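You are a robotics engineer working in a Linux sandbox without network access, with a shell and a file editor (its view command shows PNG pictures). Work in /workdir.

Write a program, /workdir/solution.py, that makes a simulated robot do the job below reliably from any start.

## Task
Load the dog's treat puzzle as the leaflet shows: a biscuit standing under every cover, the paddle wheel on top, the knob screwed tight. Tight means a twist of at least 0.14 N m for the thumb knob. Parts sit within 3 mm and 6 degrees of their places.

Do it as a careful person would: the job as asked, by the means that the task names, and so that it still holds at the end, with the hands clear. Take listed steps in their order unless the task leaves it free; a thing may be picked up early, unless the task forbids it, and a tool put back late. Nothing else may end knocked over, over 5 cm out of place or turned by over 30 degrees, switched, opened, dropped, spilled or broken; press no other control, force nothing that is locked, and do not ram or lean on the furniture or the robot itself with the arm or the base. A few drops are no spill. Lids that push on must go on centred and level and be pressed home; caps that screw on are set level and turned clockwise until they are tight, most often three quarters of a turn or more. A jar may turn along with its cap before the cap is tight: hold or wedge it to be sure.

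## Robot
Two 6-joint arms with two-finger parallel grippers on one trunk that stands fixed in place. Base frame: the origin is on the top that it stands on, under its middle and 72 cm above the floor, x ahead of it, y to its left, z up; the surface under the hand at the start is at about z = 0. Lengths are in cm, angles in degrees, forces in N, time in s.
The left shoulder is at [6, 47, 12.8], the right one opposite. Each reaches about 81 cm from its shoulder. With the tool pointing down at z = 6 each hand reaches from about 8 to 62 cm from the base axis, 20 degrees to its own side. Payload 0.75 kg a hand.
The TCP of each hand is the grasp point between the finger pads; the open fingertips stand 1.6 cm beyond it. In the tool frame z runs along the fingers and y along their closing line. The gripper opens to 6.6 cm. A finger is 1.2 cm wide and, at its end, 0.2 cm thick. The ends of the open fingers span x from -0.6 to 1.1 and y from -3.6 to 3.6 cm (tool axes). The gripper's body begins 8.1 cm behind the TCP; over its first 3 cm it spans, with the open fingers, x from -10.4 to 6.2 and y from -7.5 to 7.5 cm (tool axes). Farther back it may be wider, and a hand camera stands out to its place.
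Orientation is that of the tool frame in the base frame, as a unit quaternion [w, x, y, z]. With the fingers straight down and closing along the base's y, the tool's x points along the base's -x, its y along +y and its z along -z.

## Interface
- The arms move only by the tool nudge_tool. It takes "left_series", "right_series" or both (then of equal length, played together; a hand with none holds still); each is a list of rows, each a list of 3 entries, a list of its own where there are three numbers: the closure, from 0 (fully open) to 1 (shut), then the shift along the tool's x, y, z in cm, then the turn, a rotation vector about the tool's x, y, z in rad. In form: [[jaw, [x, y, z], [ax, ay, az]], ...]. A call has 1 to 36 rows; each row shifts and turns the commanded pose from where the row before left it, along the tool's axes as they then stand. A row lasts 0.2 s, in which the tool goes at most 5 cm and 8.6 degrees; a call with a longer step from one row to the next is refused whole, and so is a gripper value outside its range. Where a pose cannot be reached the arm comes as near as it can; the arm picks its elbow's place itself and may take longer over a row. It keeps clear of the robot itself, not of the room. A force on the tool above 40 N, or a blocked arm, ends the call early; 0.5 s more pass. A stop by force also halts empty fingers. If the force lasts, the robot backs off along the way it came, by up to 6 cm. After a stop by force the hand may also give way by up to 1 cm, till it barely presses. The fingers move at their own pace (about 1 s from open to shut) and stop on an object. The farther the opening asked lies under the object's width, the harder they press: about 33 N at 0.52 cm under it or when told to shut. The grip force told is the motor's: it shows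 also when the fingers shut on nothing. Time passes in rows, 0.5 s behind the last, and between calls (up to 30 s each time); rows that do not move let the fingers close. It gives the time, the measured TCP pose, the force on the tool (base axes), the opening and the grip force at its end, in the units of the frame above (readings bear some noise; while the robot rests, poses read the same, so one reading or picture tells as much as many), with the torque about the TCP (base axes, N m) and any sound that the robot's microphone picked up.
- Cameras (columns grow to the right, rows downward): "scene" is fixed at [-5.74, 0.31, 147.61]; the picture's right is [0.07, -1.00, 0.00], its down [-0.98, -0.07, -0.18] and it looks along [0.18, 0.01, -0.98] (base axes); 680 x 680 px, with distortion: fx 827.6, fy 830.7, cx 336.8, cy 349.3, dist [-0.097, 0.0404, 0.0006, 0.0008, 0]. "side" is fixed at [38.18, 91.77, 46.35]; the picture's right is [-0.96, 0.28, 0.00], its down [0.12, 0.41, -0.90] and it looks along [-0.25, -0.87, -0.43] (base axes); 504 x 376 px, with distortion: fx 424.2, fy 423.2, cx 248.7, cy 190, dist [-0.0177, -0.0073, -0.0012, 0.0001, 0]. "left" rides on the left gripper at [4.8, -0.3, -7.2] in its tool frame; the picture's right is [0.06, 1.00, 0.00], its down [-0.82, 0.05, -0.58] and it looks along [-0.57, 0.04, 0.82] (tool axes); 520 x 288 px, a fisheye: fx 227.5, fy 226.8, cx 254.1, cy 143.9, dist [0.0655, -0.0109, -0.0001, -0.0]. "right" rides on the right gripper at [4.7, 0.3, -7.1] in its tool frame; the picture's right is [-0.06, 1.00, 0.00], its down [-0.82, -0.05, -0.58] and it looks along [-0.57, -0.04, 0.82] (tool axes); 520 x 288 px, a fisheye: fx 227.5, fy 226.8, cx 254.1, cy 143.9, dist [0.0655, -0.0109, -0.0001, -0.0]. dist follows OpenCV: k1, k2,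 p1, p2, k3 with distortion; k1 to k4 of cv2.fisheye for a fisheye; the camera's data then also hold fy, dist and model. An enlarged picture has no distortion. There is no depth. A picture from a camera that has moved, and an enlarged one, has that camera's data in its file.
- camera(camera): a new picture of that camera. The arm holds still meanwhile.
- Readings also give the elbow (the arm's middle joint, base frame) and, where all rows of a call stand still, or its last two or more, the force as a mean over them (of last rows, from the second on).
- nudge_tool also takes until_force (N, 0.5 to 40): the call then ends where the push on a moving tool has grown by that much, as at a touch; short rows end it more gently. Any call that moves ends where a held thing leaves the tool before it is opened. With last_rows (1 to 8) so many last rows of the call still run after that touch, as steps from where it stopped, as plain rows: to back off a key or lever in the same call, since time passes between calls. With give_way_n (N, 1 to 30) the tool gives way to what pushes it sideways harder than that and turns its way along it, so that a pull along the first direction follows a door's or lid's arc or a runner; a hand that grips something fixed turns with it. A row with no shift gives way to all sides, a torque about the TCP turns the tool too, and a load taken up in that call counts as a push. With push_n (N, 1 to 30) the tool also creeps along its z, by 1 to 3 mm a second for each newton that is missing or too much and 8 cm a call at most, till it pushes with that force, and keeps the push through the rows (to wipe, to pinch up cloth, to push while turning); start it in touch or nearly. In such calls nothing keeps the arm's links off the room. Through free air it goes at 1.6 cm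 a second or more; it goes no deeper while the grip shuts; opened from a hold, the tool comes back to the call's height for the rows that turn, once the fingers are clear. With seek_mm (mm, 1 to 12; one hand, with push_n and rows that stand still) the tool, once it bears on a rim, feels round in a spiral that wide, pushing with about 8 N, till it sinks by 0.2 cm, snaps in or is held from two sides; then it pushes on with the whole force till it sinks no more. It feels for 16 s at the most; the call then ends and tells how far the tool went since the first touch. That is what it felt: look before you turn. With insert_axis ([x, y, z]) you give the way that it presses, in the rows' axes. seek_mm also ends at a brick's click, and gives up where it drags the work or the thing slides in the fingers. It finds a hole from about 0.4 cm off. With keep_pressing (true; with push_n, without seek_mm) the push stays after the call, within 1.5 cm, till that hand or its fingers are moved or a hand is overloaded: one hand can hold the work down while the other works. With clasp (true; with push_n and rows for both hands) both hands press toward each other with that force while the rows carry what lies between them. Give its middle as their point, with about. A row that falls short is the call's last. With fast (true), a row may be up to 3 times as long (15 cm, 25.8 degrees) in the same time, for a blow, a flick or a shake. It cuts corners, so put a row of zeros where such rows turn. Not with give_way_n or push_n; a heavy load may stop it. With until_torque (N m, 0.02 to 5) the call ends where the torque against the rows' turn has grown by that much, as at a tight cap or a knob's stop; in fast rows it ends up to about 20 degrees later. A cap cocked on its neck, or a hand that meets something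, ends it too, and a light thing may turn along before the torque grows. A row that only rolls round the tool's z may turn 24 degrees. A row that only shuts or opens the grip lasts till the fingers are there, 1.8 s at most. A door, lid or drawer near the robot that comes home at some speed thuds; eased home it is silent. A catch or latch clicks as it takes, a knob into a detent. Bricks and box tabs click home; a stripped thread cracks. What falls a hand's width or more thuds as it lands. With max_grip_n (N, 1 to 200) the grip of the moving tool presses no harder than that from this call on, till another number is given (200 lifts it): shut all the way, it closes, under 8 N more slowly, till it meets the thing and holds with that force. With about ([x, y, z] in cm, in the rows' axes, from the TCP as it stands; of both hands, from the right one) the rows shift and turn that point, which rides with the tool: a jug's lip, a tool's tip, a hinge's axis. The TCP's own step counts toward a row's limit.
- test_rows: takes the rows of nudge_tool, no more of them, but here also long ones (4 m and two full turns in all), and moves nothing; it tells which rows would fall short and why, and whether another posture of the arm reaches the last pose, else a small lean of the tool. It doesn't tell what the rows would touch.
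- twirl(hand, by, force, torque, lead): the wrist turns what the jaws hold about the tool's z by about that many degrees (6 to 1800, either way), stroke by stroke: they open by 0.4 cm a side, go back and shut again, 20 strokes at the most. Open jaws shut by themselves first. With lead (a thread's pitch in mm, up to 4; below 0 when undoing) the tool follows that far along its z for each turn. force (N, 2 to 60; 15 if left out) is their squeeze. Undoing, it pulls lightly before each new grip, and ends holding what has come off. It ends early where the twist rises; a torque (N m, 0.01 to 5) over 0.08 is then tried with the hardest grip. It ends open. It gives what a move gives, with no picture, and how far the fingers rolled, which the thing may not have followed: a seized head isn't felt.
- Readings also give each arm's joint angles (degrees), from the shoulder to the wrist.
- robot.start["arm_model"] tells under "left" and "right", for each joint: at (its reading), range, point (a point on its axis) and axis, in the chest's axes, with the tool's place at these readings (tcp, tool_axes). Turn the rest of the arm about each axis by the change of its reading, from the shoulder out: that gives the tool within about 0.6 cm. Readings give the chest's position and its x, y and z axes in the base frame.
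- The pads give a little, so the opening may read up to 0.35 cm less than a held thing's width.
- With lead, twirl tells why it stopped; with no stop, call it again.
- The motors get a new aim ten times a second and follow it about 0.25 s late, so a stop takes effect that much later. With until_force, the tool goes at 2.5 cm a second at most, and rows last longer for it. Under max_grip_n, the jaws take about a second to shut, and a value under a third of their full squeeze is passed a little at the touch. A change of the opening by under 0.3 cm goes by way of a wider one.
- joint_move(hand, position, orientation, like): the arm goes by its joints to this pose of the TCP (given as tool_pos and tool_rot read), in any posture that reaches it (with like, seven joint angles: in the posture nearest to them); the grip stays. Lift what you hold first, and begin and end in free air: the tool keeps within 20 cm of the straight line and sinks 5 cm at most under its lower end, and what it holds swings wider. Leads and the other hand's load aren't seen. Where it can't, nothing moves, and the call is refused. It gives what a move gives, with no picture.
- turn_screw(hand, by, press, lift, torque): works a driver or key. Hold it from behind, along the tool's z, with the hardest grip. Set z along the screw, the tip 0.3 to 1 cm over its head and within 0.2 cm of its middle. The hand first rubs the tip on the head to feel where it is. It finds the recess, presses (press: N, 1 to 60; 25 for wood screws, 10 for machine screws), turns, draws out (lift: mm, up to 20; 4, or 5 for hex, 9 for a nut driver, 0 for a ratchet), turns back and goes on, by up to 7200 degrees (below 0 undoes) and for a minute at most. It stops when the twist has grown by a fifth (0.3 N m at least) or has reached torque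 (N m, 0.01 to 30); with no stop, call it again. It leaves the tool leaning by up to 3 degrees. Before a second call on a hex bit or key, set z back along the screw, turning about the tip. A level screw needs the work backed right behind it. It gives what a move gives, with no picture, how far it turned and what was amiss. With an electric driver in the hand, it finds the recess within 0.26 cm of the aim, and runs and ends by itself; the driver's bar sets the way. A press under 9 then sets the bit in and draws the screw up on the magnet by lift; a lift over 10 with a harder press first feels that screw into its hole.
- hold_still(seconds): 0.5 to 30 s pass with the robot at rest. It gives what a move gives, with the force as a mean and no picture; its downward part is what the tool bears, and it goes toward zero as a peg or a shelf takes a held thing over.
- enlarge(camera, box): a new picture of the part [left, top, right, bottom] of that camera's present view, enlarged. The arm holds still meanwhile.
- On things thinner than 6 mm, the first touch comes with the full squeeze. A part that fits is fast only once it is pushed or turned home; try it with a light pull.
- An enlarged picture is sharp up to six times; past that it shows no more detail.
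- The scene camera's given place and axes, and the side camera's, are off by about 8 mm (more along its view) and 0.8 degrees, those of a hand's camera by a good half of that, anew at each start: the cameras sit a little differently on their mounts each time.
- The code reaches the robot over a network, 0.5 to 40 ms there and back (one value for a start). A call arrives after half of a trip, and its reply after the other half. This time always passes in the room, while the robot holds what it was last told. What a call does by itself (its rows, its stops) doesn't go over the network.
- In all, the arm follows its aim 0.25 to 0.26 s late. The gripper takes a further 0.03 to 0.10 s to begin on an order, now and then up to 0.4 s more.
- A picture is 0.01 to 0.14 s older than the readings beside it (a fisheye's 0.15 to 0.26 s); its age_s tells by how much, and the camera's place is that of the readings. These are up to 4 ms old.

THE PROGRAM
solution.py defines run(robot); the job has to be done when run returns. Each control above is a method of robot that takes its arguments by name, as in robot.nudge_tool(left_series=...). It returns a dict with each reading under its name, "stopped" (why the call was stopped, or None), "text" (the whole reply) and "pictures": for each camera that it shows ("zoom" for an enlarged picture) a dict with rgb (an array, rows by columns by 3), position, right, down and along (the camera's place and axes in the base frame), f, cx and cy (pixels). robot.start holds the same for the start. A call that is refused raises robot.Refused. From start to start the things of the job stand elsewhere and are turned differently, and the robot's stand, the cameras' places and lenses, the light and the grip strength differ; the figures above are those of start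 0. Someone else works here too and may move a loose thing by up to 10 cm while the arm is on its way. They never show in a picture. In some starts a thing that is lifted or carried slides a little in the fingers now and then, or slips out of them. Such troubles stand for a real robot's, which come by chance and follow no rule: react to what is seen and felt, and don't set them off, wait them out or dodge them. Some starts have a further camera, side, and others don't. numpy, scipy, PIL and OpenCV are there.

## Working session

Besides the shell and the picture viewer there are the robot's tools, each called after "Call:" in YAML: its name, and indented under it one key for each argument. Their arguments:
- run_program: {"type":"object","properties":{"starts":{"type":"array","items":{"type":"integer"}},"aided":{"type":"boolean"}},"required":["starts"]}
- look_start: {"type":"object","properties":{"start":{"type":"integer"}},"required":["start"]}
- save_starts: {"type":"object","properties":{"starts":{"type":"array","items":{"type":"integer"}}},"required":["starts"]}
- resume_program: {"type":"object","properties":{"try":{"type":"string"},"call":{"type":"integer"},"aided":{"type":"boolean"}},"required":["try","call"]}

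Start 0 reads:
t: 0.0
left_tool_pos: [32.52, 13.61, 21.43]
left_tool_rot: [-0.008, 0.003, 1.0, 0.009]
left_contact_force: [-0.1, 0.6, -0.1]
left_moment: [-0.05, -0.01, -0.02]
left_finger_gap: 6.59
left_grip_force: 0.0
left_joint angles: [51.5, 14.2, 0.0, 73.9, 0.0, 93.2, 51.2]
left_elbow: [14.19, 36.7, 40.4]
right_tool_pos: [31.22, -16.52, 24.65]
right_tool_rot: [-0.006, -0.004, 1.0, -0.007]
right_contact_force: [-0.8, 0.8, -0.7]
right_moment: [0.0, -0.02, 0.0]
right_finger_gap: 6.59
right_grip_force: 0.1
right_joint angles: [50.4, 8.1, 0.0, 76.3, 0.0, 96.7, 50.0]
right_elbow: [12.41, -39.18, 41.7]
chest position: [0.01, 0.0, 12.82]
chest axes: [[1.0, -0.0002, 0.0], [0.0002, 1.0, 0.0], [0.0, 0.0, 1.0]]
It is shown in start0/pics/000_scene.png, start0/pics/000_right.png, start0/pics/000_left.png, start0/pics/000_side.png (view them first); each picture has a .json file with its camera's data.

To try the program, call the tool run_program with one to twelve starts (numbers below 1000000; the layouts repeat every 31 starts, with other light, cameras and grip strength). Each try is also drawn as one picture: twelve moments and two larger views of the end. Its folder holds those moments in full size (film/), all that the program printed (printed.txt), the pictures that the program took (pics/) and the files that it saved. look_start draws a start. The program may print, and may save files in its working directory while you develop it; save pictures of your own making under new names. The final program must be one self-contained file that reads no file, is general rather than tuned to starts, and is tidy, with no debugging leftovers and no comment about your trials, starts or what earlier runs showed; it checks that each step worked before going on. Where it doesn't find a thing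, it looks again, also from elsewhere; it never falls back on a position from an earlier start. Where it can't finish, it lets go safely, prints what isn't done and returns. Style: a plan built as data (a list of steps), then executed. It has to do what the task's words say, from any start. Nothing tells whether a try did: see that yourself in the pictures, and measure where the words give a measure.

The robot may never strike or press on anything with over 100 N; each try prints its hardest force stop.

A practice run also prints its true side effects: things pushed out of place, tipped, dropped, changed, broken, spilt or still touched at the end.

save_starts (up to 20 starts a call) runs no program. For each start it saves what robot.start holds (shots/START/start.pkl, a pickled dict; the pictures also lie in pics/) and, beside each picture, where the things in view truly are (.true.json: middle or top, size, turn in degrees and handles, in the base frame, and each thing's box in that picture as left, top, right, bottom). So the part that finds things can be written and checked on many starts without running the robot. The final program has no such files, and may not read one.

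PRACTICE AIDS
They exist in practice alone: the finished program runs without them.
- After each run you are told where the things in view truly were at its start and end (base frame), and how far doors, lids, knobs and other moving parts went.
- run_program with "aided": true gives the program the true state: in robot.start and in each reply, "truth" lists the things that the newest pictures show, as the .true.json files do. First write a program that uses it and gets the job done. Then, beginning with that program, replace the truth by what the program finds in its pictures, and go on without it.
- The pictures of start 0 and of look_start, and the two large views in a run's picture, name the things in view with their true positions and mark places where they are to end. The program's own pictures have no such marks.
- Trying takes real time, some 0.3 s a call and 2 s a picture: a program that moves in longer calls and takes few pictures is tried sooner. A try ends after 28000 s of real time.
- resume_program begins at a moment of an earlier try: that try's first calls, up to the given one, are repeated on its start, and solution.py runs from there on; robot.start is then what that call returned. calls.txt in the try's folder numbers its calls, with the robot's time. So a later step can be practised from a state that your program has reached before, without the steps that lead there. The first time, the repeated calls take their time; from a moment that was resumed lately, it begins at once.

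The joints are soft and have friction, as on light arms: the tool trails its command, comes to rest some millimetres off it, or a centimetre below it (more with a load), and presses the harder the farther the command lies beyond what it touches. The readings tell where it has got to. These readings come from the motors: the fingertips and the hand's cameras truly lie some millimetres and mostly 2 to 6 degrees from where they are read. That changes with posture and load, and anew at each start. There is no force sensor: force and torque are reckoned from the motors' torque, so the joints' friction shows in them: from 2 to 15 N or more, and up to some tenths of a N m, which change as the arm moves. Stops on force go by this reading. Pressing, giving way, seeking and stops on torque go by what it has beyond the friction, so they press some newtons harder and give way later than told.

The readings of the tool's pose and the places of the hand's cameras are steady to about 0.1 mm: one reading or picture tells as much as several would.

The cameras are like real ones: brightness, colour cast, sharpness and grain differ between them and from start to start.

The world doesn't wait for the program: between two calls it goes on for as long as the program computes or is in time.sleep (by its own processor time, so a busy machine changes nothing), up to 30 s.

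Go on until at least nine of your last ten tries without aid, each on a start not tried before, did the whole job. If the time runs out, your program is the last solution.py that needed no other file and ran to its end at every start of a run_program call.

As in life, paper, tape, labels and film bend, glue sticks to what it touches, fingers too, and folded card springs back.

```bash
cd /workdir; ls -laR . | head -60; cat start0/pics/*.json; nproc; free -g; python3 -V; python3 -c "import cv2, numpy, scipy; print(cv2.__version__, numpy.__version__, scipy.__version__)"
```

```text
.:
total 16
drwxr-xr-x  4 agent agent 4096 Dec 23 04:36 .
drwxr-xr-x 22 root  root  4096 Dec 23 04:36 ..
drwxr-xr-x  2 agent agent 4096 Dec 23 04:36 pics
drwxr-xr-x  3 agent agent 4096 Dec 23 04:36 start0

./pics:
total 8
drwxr-xr-x 2 agent agent 4096 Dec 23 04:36 .
drwxr-xr-x 4 agent agent 4096 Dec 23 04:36 ..

./start0:
total 12
drwxr-xr-x 3 agent agent 4096 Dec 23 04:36 .
drwxr-xr-x 4 agent agent 4096 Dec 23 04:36 ..
drwxr-xr-x 2 agent agent 4096 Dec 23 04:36 pics

./start0/pics:
total 1320
drwxr-xr-x 2 agent agent   4096 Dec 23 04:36 .
drwxr-xr-x 3 agent agent   4096 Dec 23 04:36 ..
-rw-r--r-- 1 agent agent    270 Jan  1  1970 000_left.json
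-rw-r--r-- 1 agent agent 229880 Jan  1  1970 000_left.png
-rw-r--r-- 1 agent agent    272 Jan  1  1970 000_right.json
-rw-r--r-- 1 agent agent 220647 Jan  1  1970 000_right.png
-rw-r--r-- 1 agent agent    272 Jan  1  1970 000_scene.json
-rw-r--r-- 1 agent agent 598464 Jan  1  1970 000_scene.png
-rw-r--r-- 1 agent agent    273 Jan  1  1970 000_side.json
-rw-r--r-- 1 agent agent 266980 Jan  1  1970 000_side.png
{"position": [27.88, 13.27, 28.71], "right": [-0.0531, 0.9984, 0.0198], "down": [0.8247, 0.0327, 0.5646], "along": [0.5631, 0.0463, -0.8251], "f": 227.5, "cx": 254.1, "cy": 143.9, "fy": 226.8, "dist": [0.0655, -0.0109, -0.0001, -0.0], "model": "fisheye", "age_s": 0.257}{"position": [26.52, -16.1, 31.81], "right": [0.0545, 0.9985, -0.0143], "down": [0.8232, -0.0368, 0.5666], "along": [0.5652, -0.0426, -0.8239], "f": 227.5, "cx": 254.1, "cy": 143.9, "fy": 226.8, "dist": [0.0655, -0.0109, -0.0001, -0.0], "model": "fisheye", "age_s": 0.178}{"position": [-5.74, 0.31, 147.61], "right": [0.0748, -0.9972, 0.0], "down": [-0.9811, -0.0736, -0.1789], "along": [0.1784, 0.0134, -0.9839], "f": 827.6, "cx": 336.8, "cy": 349.3, "fy": 830.7, "dist": [-0.097, 0.0404, 0.0006, 0.0008, 0], "model": "radial", "age_s": 0.055}{"position": [38.18, 91.77, 46.35], "right": [-0.9607, 0.2776, 0.0], "down": [0.119, 0.4118, -0.9035], "along": [-0.2508, -0.868, -0.4286], "f": 424.2, "cx": 248.7, "cy": 190.0, "fy": 423.2, "dist": [-0.0177, -0.0073, -0.0012, 0.0001, 0], "model": "radial", "age_s": 0.029}2
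               total        used        free      shared  buff/cache   available
Mem:               3           0           3           0           0           3
Swap:              0           0           0
Python 3.13.15
4.12.0 2.3.5 1.16.1
```

View /workdir/start0/pics/000_scene.png

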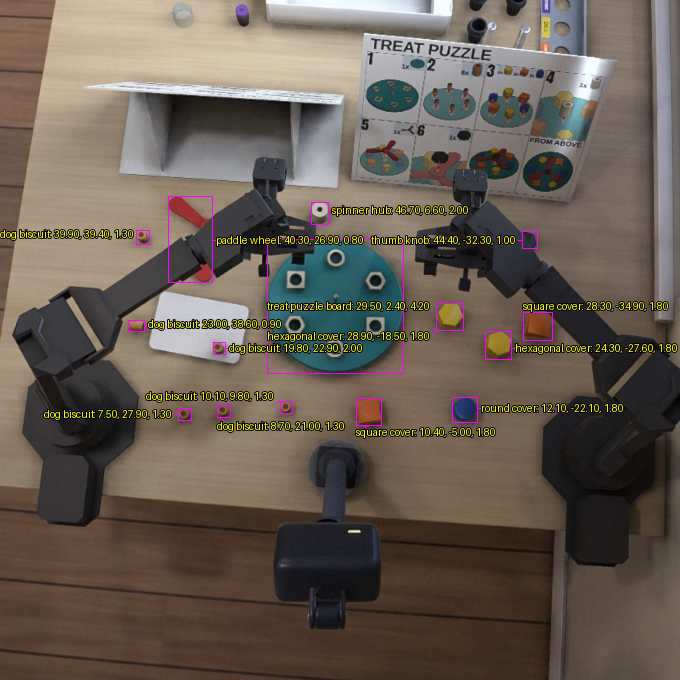

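View /workdir/start0/pics/000_right.png

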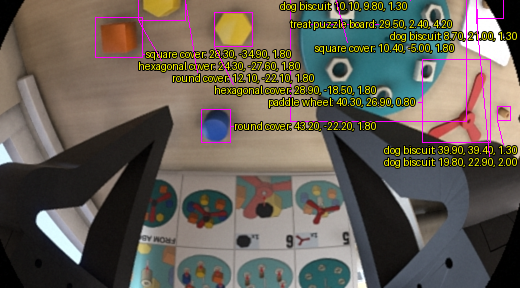

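View /workdir/start0/pics/000_left.png

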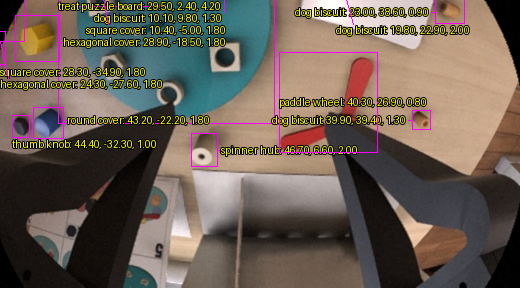

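View /workdir/start0/pics/000_side.png

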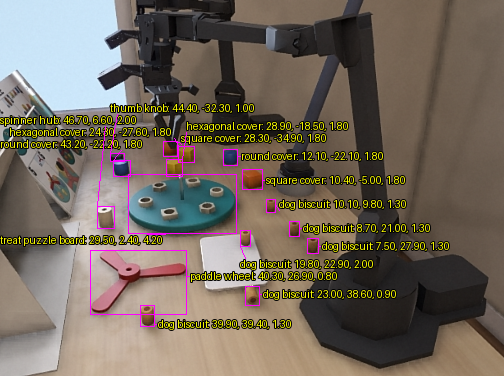

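Call:
save_starts:
  starts: [0,1,2,3,4,5,6,7,8,9,10,11,12,13,14,15,16,17,18,19]

```text
shots/0: start.pkl, pics/000_scene.true.json, pics/000_right.true.json, pics/000_left.true.json, pics/000_side.true.json
shots/1: start.pkl, pics/000_scene.true.json, pics/000_right.true.json, pics/000_left.true.json, pics/000_side.true.json
shots/2: start.pkl, pics/000_scene.true.json, pics/000_right.true.json, pics/000_left.true.json, pics/000_side.true.json
shots/3: start.pkl, pics/000_scene.true.json, pics/000_right.true.json, pics/000_left.true.json, pics/000_side.true.json
shots/4: start.pkl, pics/000_scene.true.json, pics/000_right.true.json, pics/000_left.true.json, pics/000_side.true.json
shots/5: start.pkl, pics/000_scene.true.json, pics/000_right.true.json, pics/000_left.true.json, pics/000_side.true.json
shots/6: start.pkl, pics/000_scene.true.json, pics/000_right.true.json, pics/000_left.true.json, pics/000_side.true.json
shots/7: start.pkl, pics/000_scene.true.json, pics/000_right.true.json, pics/000_left.true.json, pics/000_side.true.json
shots/8: start.pkl, pics/000_scene.true.json, pics/000_right.true.json, pics/000_left.true.json, pics/000_side.true.json
shots/9: start.pkl, pics/000_scene.true.json, pics/000_right.true.json, pics/000_left.true.json, pics/000_side.true.json
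shots/10: start.pkl, pics/000_scene.true.json, pics/000_right.true.json, pics/000_left.true.json, pics/000_side.true.json
shots/11: start.pkl, pics/000_scene.true.json, pics/000_right.true.json, pics/000_left.true.json, pics/000_side.true.json
shots/12: start.pkl, pics/000_scene.true.json, pics/000_right.true.json, pics/000_left.true.json, pics/000_side.true.json
shots/13: start.pkl, pics/000_scene.true.json, pics/000_right.true.json, pics/000_left.true.json, pics/000_side.true.json
shots/14: start.pkl, pics/000_scene.true.json, pics/000_right.true.json, pics/000_left.true.json, pics/000_side.true.json
shots/15: start.pkl, pics/000_scene.true.json, pics/000_right.true.json, pics/000_left.true.json, pics/000_side.true.json
shots/16: start.pkl, pics/000_scene.true.json, pics/000_right.true.json, pics/000_left.true.json, pics/000_side.true.json
shots/17: start.pkl, pics/000_scene.true.json, pics/000_right.true.json, pics/000_left.true.json, pics/000_side.true.json
shots/18: start.pkl, pics/000_scene.true.json, pics/000_right.true.json, pics/000_left.true.json, pics/000_side.true.json
shots/19: start.pkl, pics/000_scene.true.json, pics/000_right.true.json, pics/000_left.true.json, pics/000_side.true.json
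```

```bash
cd /workdir; cat > solution.py <<'E'
import pickle
def run(robot):
    s=robot.start
    for k,v in s.items():
        if k!='pictures': print(k, v)
    r=robot.enlarge(camera='scene', box=[345,25,625,210])
    print({k:v for k,v in r.items() if k!='pictures'})
    print({k:{a:b for a,b in v.items() if a!='rgb'} for k,v in r['pictures'].items()})
    r=robot.enlarge(camera='scene', box=[350,45,490,125])
    r=robot.enlarge(camera='scene', box=[475,55,615,140])
    r=robot.enlarge(camera='scene', box=[345,110,485,195])
    r=robot.enlarge(camera='scene', box=[460,120,600,205])
    r=robot.enlarge(camera='scene', box=[260,230,410,380])
    r=robot.enlarge(camera='side', box=[80,140,280,260])
    r=robot.enlarge(camera='side', box=[80,220,280,340])
    r=robot.enlarge(camera='right', box=[130,165,390,288])
    print({k:{a:b for a,b in v.items() if a!='rgb'} for k,v in r['pictures'].items()})
E
```

```text
(no output)
```

Call:
run_program:
  starts: [0]
  aided: true

```text
start 0: the program ran to its end; ended at 0 s after 9 calls; force stops 0; side effects: none; picture: runs/002_start0/film.png
truly, at the start (base frame, cm): treat puzzle board middle [29.5, 2.4, 4.2], turned -176.0 degrees; dog biscuit middle [23.0, 38.6, 0.9], turned -4.0 degrees; round cover middle [43.2, -22.2, 1.8], turned -37.0 degrees; dog biscuit middle [39.9, 39.4, 1.3], turned 117.0 degrees; square cover middle [28.3, -34.9, 1.8], turned -98.0 degrees; dog biscuit middle [10.1, 9.8, 1.3], turned -140.0 degrees; hexagonal cover middle [24.3, -27.6, 1.8], turned 84.0 degrees; dog biscuit middle [8.7, 21.0, 1.3], turned 17.0 degrees; round cover middle [12.1, -22.1, 1.8], turned -132.0 degrees; dog biscuit middle [7.5, 27.9, 1.3], turned 11.0 degrees; square cover middle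 [10.4, -5.0, 1.8], turned 103.0 degrees; dog biscuit middle [19.8, 22.9, 2.0], turned -90.0 degrees; hexagonal cover middle [28.9, -18.5, 1.8], turned -64.0 degrees; spinner hub middle [46.7, 6.6, 2.0], turned 172.0 degrees; paddle wheel middle [40.3, 26.9, 0.8], turned 87.0 degrees; thumb knob middle [44.4, -32.3, 1.0], turned 104.0 degrees
truly, at the end (base frame, cm): treat puzzle board middle [29.5, 2.4, 4.2], turned -176.0 degrees; dog biscuit middle [23.0, 38.6, 0.9], turned -4.0 degrees; round cover middle [43.2, -22.2, 1.8], turned -37.0 degrees; dog biscuit middle [39.9, 39.4, 1.3], turned 117.0 degrees; square cover middle [28.3, -34.9, 1.8], turned -98.0 degrees; dog biscuit middle [10.1, 9.8, 1.3], turned -140.0 degrees; hexagonal cover middle [24.3, -27.6, 1.8], turned 84.0 degrees; dog biscuit middle [8.7, 21.0, 1.3], turned 17.0 degrees; round cover middle [12.1, -22.1, 1.8], turned -132.0 degrees; dog biscuit middle [7.5, 27.9, 1.3], turned 11.0 degrees; square cover middle [10.4, -5.0, 1.8], turned 103.0 degrees; dog biscuit middle [19.8, 22.9, 2.0], turned -90.0 degrees; hexagonal cover middle [28.9, -18.5, 1.8], turned -64.0 degrees; spinner hub middle [46.7, 6.6, 2.0], turned 172.0 degrees; paddle wheel middle [40.3, 26.9, 0.8], turned 87.0 degrees; thumb knob middle [44.4, -32.3, 1.0], turned 104.0 degrees
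: -176.0, 'tilt': 0, 'foot_top_z': [0.0, 8.4]}, {'name': 'dog biscuit', 'centre': [23.0, 38.6, 0.9], 'size': [1.9, 1.9, 2.6], 'yaw': -4.0, 'tilt': 90, 'foot_top_z': [-0.2, 2.1]}, {'name': 'round cover', 'centre': [43.2, -22.2, 1.8], 'size': [4.0, 4.0, 3.5], 'yaw': -37.0, 'tilt': 0, 'foot_top_z': [0.0, 3.5]}, {'name': 'dog biscuit', 'centre': [39.9, 39.4, 1.3], 'size': [1.9, 1.9, 2.6], 'yaw': 117.0, 'tilt': 0, 'foot_top_z': [0.0, 2.6]}, {'name': 'square cover', 'centre': [28.3, -34.9, 1.8], 'size': [4.0, 4.0, 3.5], 'yaw': -98.0, 'tilt': 0, 'foot_top_z': [0.0, 3.5]}, {'name': 'dog biscuit', 'centre': [10.1, 9.8, 1.3], 'size': [1.9, 1.9, 2.6], 'yaw': -140.0, 'tilt': 0, 'foot_top_z': [0.0, 2.6]}, {'name': 'hexagonal cover', 'centre': [24.3, -27.6, 1.8], 'size': [4.0, 4.6, 3.5], 'yaw': 84.0, 'tilt': 0, 'foot_top_z': [0.0, 3.5]}, {'name': 'dog biscuit', 'centre': [8.7, 21.0, 1.3], 'size': [1.9, 1.9, 2.6], 'yaw': 17.0, 'tilt': 0, 'foot_top_z': [0.0, 2.6]}, {'name': 'round cover', 'centre': [12.1, -22.1, 1.8], 'size': [4.0, 4.0, 3.5], 'yaw': -132.0, 'tilt': 0, 'foot_top_z': [0.0, 3.5]}, {'name': 'dog biscuit', 'centre': [7.5, 27.9, 1.3], 'size': [1.9, 1.9, 2.6], 'yaw': 11.0, 'tilt': 0, 'foot_top_z': [0.0, 2.6]}, {'name': 'square cover', 'centre': [10.4, -5.0, 1.8], 'size': [4.0, 4.0, 3.5], 'yaw': 103.0, 'tilt': 0, 'foot_top_z': [0.0, 3.5]}, {'name': 'dog biscuit', 'centre': [19.8, 22.9, 2.0], 'size': [1.9, 1.9, 2.6], 'yaw': -90.0, 'tilt': 0, 'foot_top_z': [0.7, 3.3]}, {'name': 'hexagonal cover', 'centre': [28.9, -18.5, 1.8], 'size': [4.0, 4.6, 3.5], 'yaw': -64.0, 'tilt': 0, 'foot_top_z': [0.0, 3.5]}, {'name': 'spinner hub', 'centre': [46.7, 6.6, 2.0], 'size': [3.0, 3.0, 3.9], 'yaw': 172.0, 'tilt': 0, 'foot_top_z': [0.0, 3.9]}, {'name': 'paddle wheel', 'centre': [40.3, 26.9, 0.8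], 'size': [17.8, 15.8, 1.6], 'yaw': 87.0, 'tilt': 0, 'foot_top_z': [0.0, 1.6]}, {'name': 'thumb knob', 'centre': [44.4, -32.3, 1.0], 'size': [3.7, 3.7, 1.9], 'yaw': 104.0, 'tilt': 0, 'foot_top_z': [0.0, 1.9]}]}
{'zoom': {'position': array([ -5.74,   0.31, 147.61]), 'right': array([ 0.0748, -0.9972,  0.    ]), 'down': array([-0.9811, -0.0736, -0.1789]), 'along': array([ 0.1784,  0.0134, -0.9839]), 'f': 1960.6, 'cx': -19.5, 'cy': 856.2, 'age_s': 0.025}}
{'zoom': {'position': array([ 26.52, -16.09,  31.81]), 'right': array([ 0.0543,  0.9985, -0.0142]), 'down': array([ 0.8231, -0.0367,  0.5667]), 'along': array([ 0.5653, -0.0424, -0.8238]), 'f': 360.8, 'cx': 245.1, 'cy': 96.9, 'age_s': 0.204}}
```

```bash
cd /workdir; ls -R runs | head -60; cat runs/002_start0/printed.txt | cut -c1-3000; cat shots/0/pics/000_scene.true.json
```

```text
runs:
002_start0

runs/002_start0:
calls.txt
film
film.png
pics
printed.txt
solution.py

runs/002_start0/film:
00_0s.png
01_0s.png
02_0s.png
03_0s.png
04_0s.png
05_0s.png
06_0s.png
07_0s.png
08_0s.png
09_0s.png
10_0s.png
11_0s.png

runs/002_start0/pics:
000_left.json
000_left.png
000_right.json
000_right.png
000_scene.json
000_scene.png
000_side.json
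000_side.png
001_zoom.json
001_zoom.png
002_zoom.json
002_zoom.png
003_zoom.json
003_zoom.png
004_zoom.json
004_zoom.png
005_zoom.json
005_zoom.png
006_zoom.json
006_zoom.png
007_zoom.json
007_zoom.png
008_zoom.json
008_zoom.png
009_zoom.json
009_zoom.png
stopped None
text t: 0.0
left_tool_pos: [32.52, 13.61, 21.43]
left_tool_rot: [-0.008, 0.003, 1.0, 0.009]
left_contact_force: [-0.1, 0.6, -0.1]
left_moment: [-0.05, -0.01, -0.02]
left_finger_gap: 6.59
left_grip_force: 0.0
left_joint angles: [51.5, 14.2, 0.0, 73.9, 0.0, 93.2, 51.2]
left_elbow: [14.19, 36.7, 40.4]
right_tool_pos: [31.22, -16.52, 24.65]
right_tool_rot: [-0.006, -0.004, 1.0, -0.007]
right_contact_force: [-0.8, 0.8, -0.7]
right_moment: [0.0, -0.02, 0.0]
right_finger_gap: 6.59
right_grip_force: 0.1
right_joint angles: [50.4, 8.1, 0.0, 76.3, 0.0, 96.7, 50.0]
right_elbow: [12.41, -39.18, 41.7]
chest position: [0.01, 0.0, 12.82]
chest axes: [[1.0, -0.0002, 0.0], [0.0002, 1.0, 0.0], [0.0, 0.0, 1.0]]
t 0.0
left_tool_pos [32.52, 13.61, 21.43]
left_tool_rot [-0.008, 0.003, 1.0, 0.009]
left_contact_force [-0.1, 0.6, -0.1]
left_moment [-0.05, -0.01, -0.02]
left_finger_gap 6.59
left_grip_force 0.0
left_joint angles [51.5, 14.2, 0.0, 73.9, 0.0, 93.2, 51.2]
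left_elbow [14.19, 36.7, 40.4]
right_tool_pos [31.22, -16.52, 24.65]
right_tool_rot [-0.006, -0.004, 1.0, -0.007]
right_contact_force [-0.8, 0.8, -0.7]
right_moment [0.0, -0.02, 0.0]
right_finger_gap 6.59
right_grip_force 0.1
right_joint angles [50.4, 8.1, 0.0, 76.3, 0.0, 96.7, 50.0]
right_elbow [12.41, -39.18, 41.7]
chest position [0.01, 0.0, 12.82]
chest axes [[1.0, -0.0002, 0.0], [0.0002, 1.0, 0.0], [0.0, 0.0, 1.0]]
truth [{'name': 'treat puzzle board', 'centre': [29.5, 2.4, 4.2], 'size': [25.0, 25.0, 8.4], 'yaw': -176.0, 'tilt': 0, 'foot_top_z': [0.0, 8.4]}, {'name': 'dog biscuit', 'centre': [23.0, 38.6, 0.9], 'size': [1.9, 1.9, 2.6], 'yaw': -4.0, 'tilt': 90, 'foot_top_z': [-0.2, 2.1]}, {'name': 'round cover', 'centre': [43.2, -22.2, 1.8], 'size': [4.0, 4.0, 3.5], 'yaw': -37.0, 'tilt': 0, 'foot_top_z': [0.0, 3.5]}, {'name': 'dog biscuit', 'centre': [39.9, 39.4, 1.3], 'size': [1.9, 1.9, 2.6], 'yaw': 117.0, 'tilt': 0, 'foot_top_z': [0.0, 2.6]}, {'name': 'square cover', 'centre': [28.3, -34.9, 1.8], 'size': [4.0, 4.0, 3.5], 'yaw': -98.0, 'tilt': 0, 'foot_top_z': [0.0, 3.5]}, {'name': 'dog biscuit', 'centre': [10.1, 9.8, 1.3], 'size': [1.9, 1.9, 2.6], 'yaw': -140.0, 'tilt': 0, 'foot_top_z': [0.0, 2.6]}, {'name': 'hexagonal cover', 'centre': [24.3, -27.6, 1.8], 'size': [4.0, 4.6, 3.5], 'yaw': 84.0, 'tilt': 0, 'foot_top_z': [0.0, 3.5]}, {'name': 'dog biscuit', 'centre': [8.7, 21.0, 1.3], 'size': [1.9, 1.9, 2.6], 'yaw': 17.0, 'tilt': 0, 'foot_top_z': [0.0, 2.6]}, {'name': 'round cover', 'centre': [12.1, -22.1, 1.8], 'size': [4.0, 4.0, 3.5], 'yaw': -132.0, 'tilt': 0, 'foot_top_z': [0.0, 3.5]}, {'name': 'dog biscuit', 'centre': [7.5, 27.9, 1.3], 'size': [1.9, 1.9, 2.6], 'yaw': 11.0, 'tilt': 0, 'foot_top_z': [0.0, 2.6]}, {'name': 'square cover', 'centre': [10.4, -5.0, 1.8], 'size':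 [4.0, 4.0, 3.5], 'yaw': 103.0, 'tilt': 0, 'foot_top_z': [0.0, 3.5]}, {'name': 'dog biscuit', 'centre': [19.8, 22.9, 2.0], 'size': [1.9, 1.9, 2.6], 'yaw': -90.0, 'tilt': 0, 'foot_top_z': [0.7, 3.3]}, {'name': 'hexagonal cover', 'centre': [28.9, -18.5, 1.8], 'size': [4.0, 4.6, 3.5], 'yaw': -64.0, 'tilt': 0, 'foot_top_z': [0.0, 3.5]}, {'name': 'spinner hub', 'centre': [46.7, 6.6, 2.0], 'size': [3.0, 3.0, 3.9], 'yaw': 172.0, 'tilt': 0, 'foot_top_z': [0.0, 3.9]}, {'name': 'paddle wheel', 'centre': [40.3, 26.9, 0.8], 'size': [17.8, 15.8, 1.6], 'yaw': 87.0, 'tilt': 0, 'foot_top_z': [0.0, 1.6]}, {'name': 'thumb knob', 'centre': [44.4, -32.3, 1.0], 'size': [3.7, 3.7, 1.9], 'yaw': 104.0, 'tilt': 0, 'foot_top_z': [0.0, 1.9]}]
arm_model {'left': {'at': [51.51, 14.19, 0.0, 73.93, 0.05, 93.25, 51.18], 'range': [[-175.0, 175.0], [-104.0, 70.0], [0.0, 0.0], [2.0, 178.0], [-175.0, 175.0], [-105.0, 126.0], [-175.0, 175.0]], 'point': [[6.0, 47.0, -4.8], [6.0, 47.0, 0.0], [6.0, 47.0, 0.0], [14.17, 36.72, 27.63], [26.61, 21.08, 28.28], [32.83, 13.25, 28.61], [32.67, 13.44, 18.14]], 'axis': [[0.0, 0.0, -1.0], [0.7828, 0.6223, 0.0], [0.0, 0.0, 0.0], [0.7828, 0.6223, 0.0], [-0.622, 0.7823, -0.0327], [0.7828, 0.6223, -0.0008], [0.0156, -0.0183, 0.9997]], 'slides': [False, False, False, False, False, False, False], 'tcp': [32.53, 13.62, 8.64], 'tool_axes': [[-0.9999, 0.0049, 0.0149], [0.0052, 0.9998, 0.0182], [-0.0148, 0.0183, -0.9997]]}, 'right': {'at': [50.4, 8.06, 0.0, 76.32, 0.04, 96.73, 49.97], 'range': [[-175.0, 175.0], [-104.0, 70.0], [0.0, 0.0], [2.0, 178.0], [-175.0, 175.0], [-105.0, 126.0], [-175.0, 175.0]], 'point': [[6.0, -47.0, -4.8], [6.0, -47.0, 0.0], [6.0, -47.0, 0.0], [12.44, -39.22, 28.87], [25.13, -23.88, 30.83], [31.47, -16.21, 31.81], [31.34, -16.36, 21.34]], 'axis': [[0.0,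 0.0, 1.0], [-0.7705, 0.6375, 0.0], [0.0, 0.0, 0.0], [-0.7705, 0.6375, 0.0], [0.6344, 0.7668, 0.0979], [-0.7705, 0.6374, 0.0006], [-0.0128, -0.0145, -0.9998]], 'slides': [False, False, False, False, False, False, False], 'tcp': [31.22, -16.5, 11.84], 'tool_axes': [[-0.9999, -0.0066, 0.0121], [-0.0067, 0.9999, -0.0144], [-0.0121, -0.0145, -0.9998]]}}
{'stopped': None, 'text': '2.37 times; it has an f, cx and cy of its own', '2.37 times; it has an f, cx and cy of its own': '', 'truth': [{'name': 'treat puzzle board', 'centre': [29.5, 2.4, 4.2], 'size': [25.0, 25.0, 8.4], 'yaw': -176.0, 'tilt': 0, 'foot_top_z': [0.0, 8.4]}, {'name': 'dog biscuit', 'centre': [23.0, 38.6, 0.9], 'size': [1.9, 1.9, 2.6], 'yaw': -4.0, 'tilt': 90, 'foot_top_z': [-0.2, 2.1]}, {'name': 'round cover', 'centre': [43.2, -22.2, 1.8], 'size': [4.0, 4.0, 3.5], 'yaw': -37.0, 'tilt': 0, 'foot_top_z': [0.0, 3.5]}, {'name': 'dog biscuit', 'centre': [39.9, 39.4, 1.3], 'size': [1.9, 1.9, 2.6], 'yaw': 117.0, 'tilt': 0, 'foot_top_z': [0.0, 2.6]}, {'name': 'square cover', 'centre': [28.3, -34.9, 1.8], 'size': [4.0, 4.0, 3.5], 'yaw': -98.0, 'tilt': 0, 'foot_top_z': [0.0, 3.5]}, {'name': 'dog biscuit', 'centre': [10.1, 9.8, 1.3], 'size': [1.9, 1.9, 2.6], 'yaw': -140.0, 'tilt': 0, 'foot_top_z': [0.0, 2.6]}, {'name': 'hexagonal cover', 'centre': [24.3, -27.6, 1.8], 'size': [4.0, 4.6, 3.5], 'yaw': 84.0, 'tilt': 0, 'foot_top_z': [0.0, 3.5]}, {'name': 'dog biscuit', 'centre': [8.7, 21.0, 1.3], 'size': [1.9, 1.9, 2.6], 'yaw': 17.0, 'tilt': 0, 'foot_top_z': [0.0, 2.6]}, {'name': 'round cover', 'centre': [12.1, -22.1, 1.8], 'size': [4.0, 4.0, 3.5], 'yaw': -132.0, 'tilt': 0, 'foot_top_z': [0.0, 3.5]}, {'name': 'dog biscuit', 'centre': [7.5, 27.9, 1.3], 'size': [1.9, 1.9, 2.6], 'yaw': 11.0, 'tilt': 0, 'foot_top_z': [0.0, 2.6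]}, {'name': 'square cover', 'centre': [10.4, -5.0, 1.8], 'size': [4.0, 4.0, 3.5], 'yaw': 103.0, 'tilt': 0, 'foot_top_z': [0.0, 3.5]}, {'name': 'dog biscuit', 'centre': [19.8, 22.9, 2.0], 'size': [1.9, 1.9, 2.6], 'yaw': -90.0, 'tilt': 0, 'foot_top_z': [0.7, 3.3]}, {'name': 'hexagonal cover', 'centre': [28.9, -18.5, 1.8], 'size': [4.0, 4.6, 3.5], 'yaw': -64.0, 'tilt': 0, 'foot_top_z': [0.0, 3.5]}, {'name': 'spinner hub', 'centre': [46.7, 6.6, 2.0], 'size': [3.0, 3.0, 3.9], 'yaw': 172.0, 'tilt': 0, 'foot_top_z': [0.0, 3.9]}, {'name': 'paddle wheel', 'centre': [40.3, 26.9, 0.8], 'size': [17.8, 15.8, 1.6], 'yaw': 87.0, 'tilt': 0, 'foot_top_z': [0.0, 1.6]}, {'name': 'thumb knob', 'centre': [44.4, -32.3, 1.0], 'size': [3.7, 3.7, 1.9], 'yaw': 104.0, 'tilt': 0, 'foot_top_z': [0.0, 1.9]}]}
{'zoom': {'position': array([ -5.74,   0.31, 147.61]), 'right': array([ 0.0748, -0.9972,  0.    ]), 'down': array([-0.9811, -0.0736, -0.1789]), 'along': array([ 0.1784,  0.0134, -0.9839]), 'f': 1960.6, 'cx': -19.5, 'cy': 856.2, 'age_s': 0.025}}
{'zoom': {'position': array([ 26.52, -16.09,  31.81]), 'right': array([ 0.0543,  0.9985, -0.0142]), 'down': array([ 0.8231, -0.0367,  0.5667]), 'along': array([ 0.5653, -0.0424, -0.8238]), 'f': 360.8, 'cx': 245.1, 'cy': 96.9, 'age_s': 0.204}}
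{"time_s": 0.0, "things": [{"name": "treat puzzle board", "centre": [29.5, 2.4, 4.2], "size": [25.0, 25.0, 8.4], "yaw": -176.0, "tilt": 0, "foot_top_z": [0.0, 8.4], "box": [267, 239, 403, 373]}, {"name": "dog biscuit", "centre": [23.0, 38.6, 0.9], "size": [1.9, 1.9, 2.6], "yaw": -4.0, "tilt": 90, "foot_top_z": [-0.2, 2.1], "box": [128, 320, 144, 331]}, {"name": "round cover", "centre": [43.2, -22.2, 1.8], "size": [4.0, 4.0, 3.5], "yaw": -37.0, "tilt": 0, "foot_top_z": [0.0, 3.5]}, {"name": "dog biscuit", "centre": [39.9, 39.4, 1.3], "size": [1.9, 1.9, 2.6], "yaw": 117.0, "tilt": 0, "foot_top_z": [0.0, 2.6], "box": [136, 230, 149, 244]}, {"name": "square cover", "centre": [28.3, -34.9, 1.8], "size": [4.0, 4.0, 3.5], "yaw": -98.0, "tilt": 0, "foot_top_z": [0.0, 3.5], "box": [523, 312, 552, 340]}, {"name": "dog biscuit", "centre": [10.1, 9.8, 1.3], "size": [1.9, 1.9, 2.6], "yaw": -140.0, "tilt": 0, "foot_top_z": [0.0, 2.6], "box": [280, 401, 292, 413]}, {"name": "hexagonal cover", "centre": [24.3, -27.6, 1.8], "size": [4.0, 4.6, 3.5], "yaw": 84.0, "tilt": 0, "foot_top_z": [0.0, 3.5], "box": [485, 331, 511, 359]}, {"name": "dog biscuit", "centre": [8.7, 21.0, 1.3], "size": [1.9, 1.9, 2.6], "yaw": 17.0, "tilt": 0, "foot_top_z": [0.0, 2.6], "box": [217, 405, 230, 417]}, {"name": "round cover", "centre": [12.1, -22.1, 1.8], "size": [4.0, 4.0, 3.5], "yaw": -132.0, "tilt": 0, "foot_top_z": [0.0, 3.5], "box": [452, 397, 477, 422]}, {"name": "dog biscuit", "centre": [7.5, 27.9, 1.3], "size": [1.9, 1.9, 2.6], "yaw": 11.0, "tilt": 0, "foot_top_z": [0.0, 2.6], "box": [178, 408, 191, 420]}, {"name": "square cover", "centre": [10.4, -5.0, 1.8], "size": [4.0, 4.0, 3.5], "yaw": 103.0, "tilt": 0, "foot_top_z": [0.0, 3.5], "box": [356, 398, 381, 425]}, {"name": "dog biscuit", "centre": [19.8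, 22.9, 2.0], "size": [1.9, 1.9, 2.6], "yaw": -90.0, "tilt": 0, "foot_top_z": [0.7, 3.3], "box": [213, 342, 225, 354]}, {"name": "hexagonal cover", "centre": [28.9, -18.5, 1.8], "size": [4.0, 4.6, 3.5], "yaw": -64.0, "tilt": 0, "foot_top_z": [0.0, 3.5], "box": [436, 303, 463, 330]}, {"name": "spinner hub", "centre": [46.7, 6.6, 2.0], "size": [3.0, 3.0, 3.9], "yaw": 172.0, "tilt": 0, "foot_top_z": [0.0, 3.9], "box": [311, 202, 328, 224]}, {"name": "paddle wheel", "centre": [40.3, 26.9, 0.8], "size": [17.8, 15.8, 1.6], "yaw": 87.0, "tilt": 0, "foot_top_z": [0.0, 1.6], "box": [168, 196, 212, 282]}, {"name": "thumb knob", "centre": [44.4, -32.3, 1.0], "size": [3.7, 3.7, 1.9], "yaw": 104.0, "tilt": 0, "foot_top_z": [0.0, 1.9], "box": [522, 231, 537, 248]}]}
```

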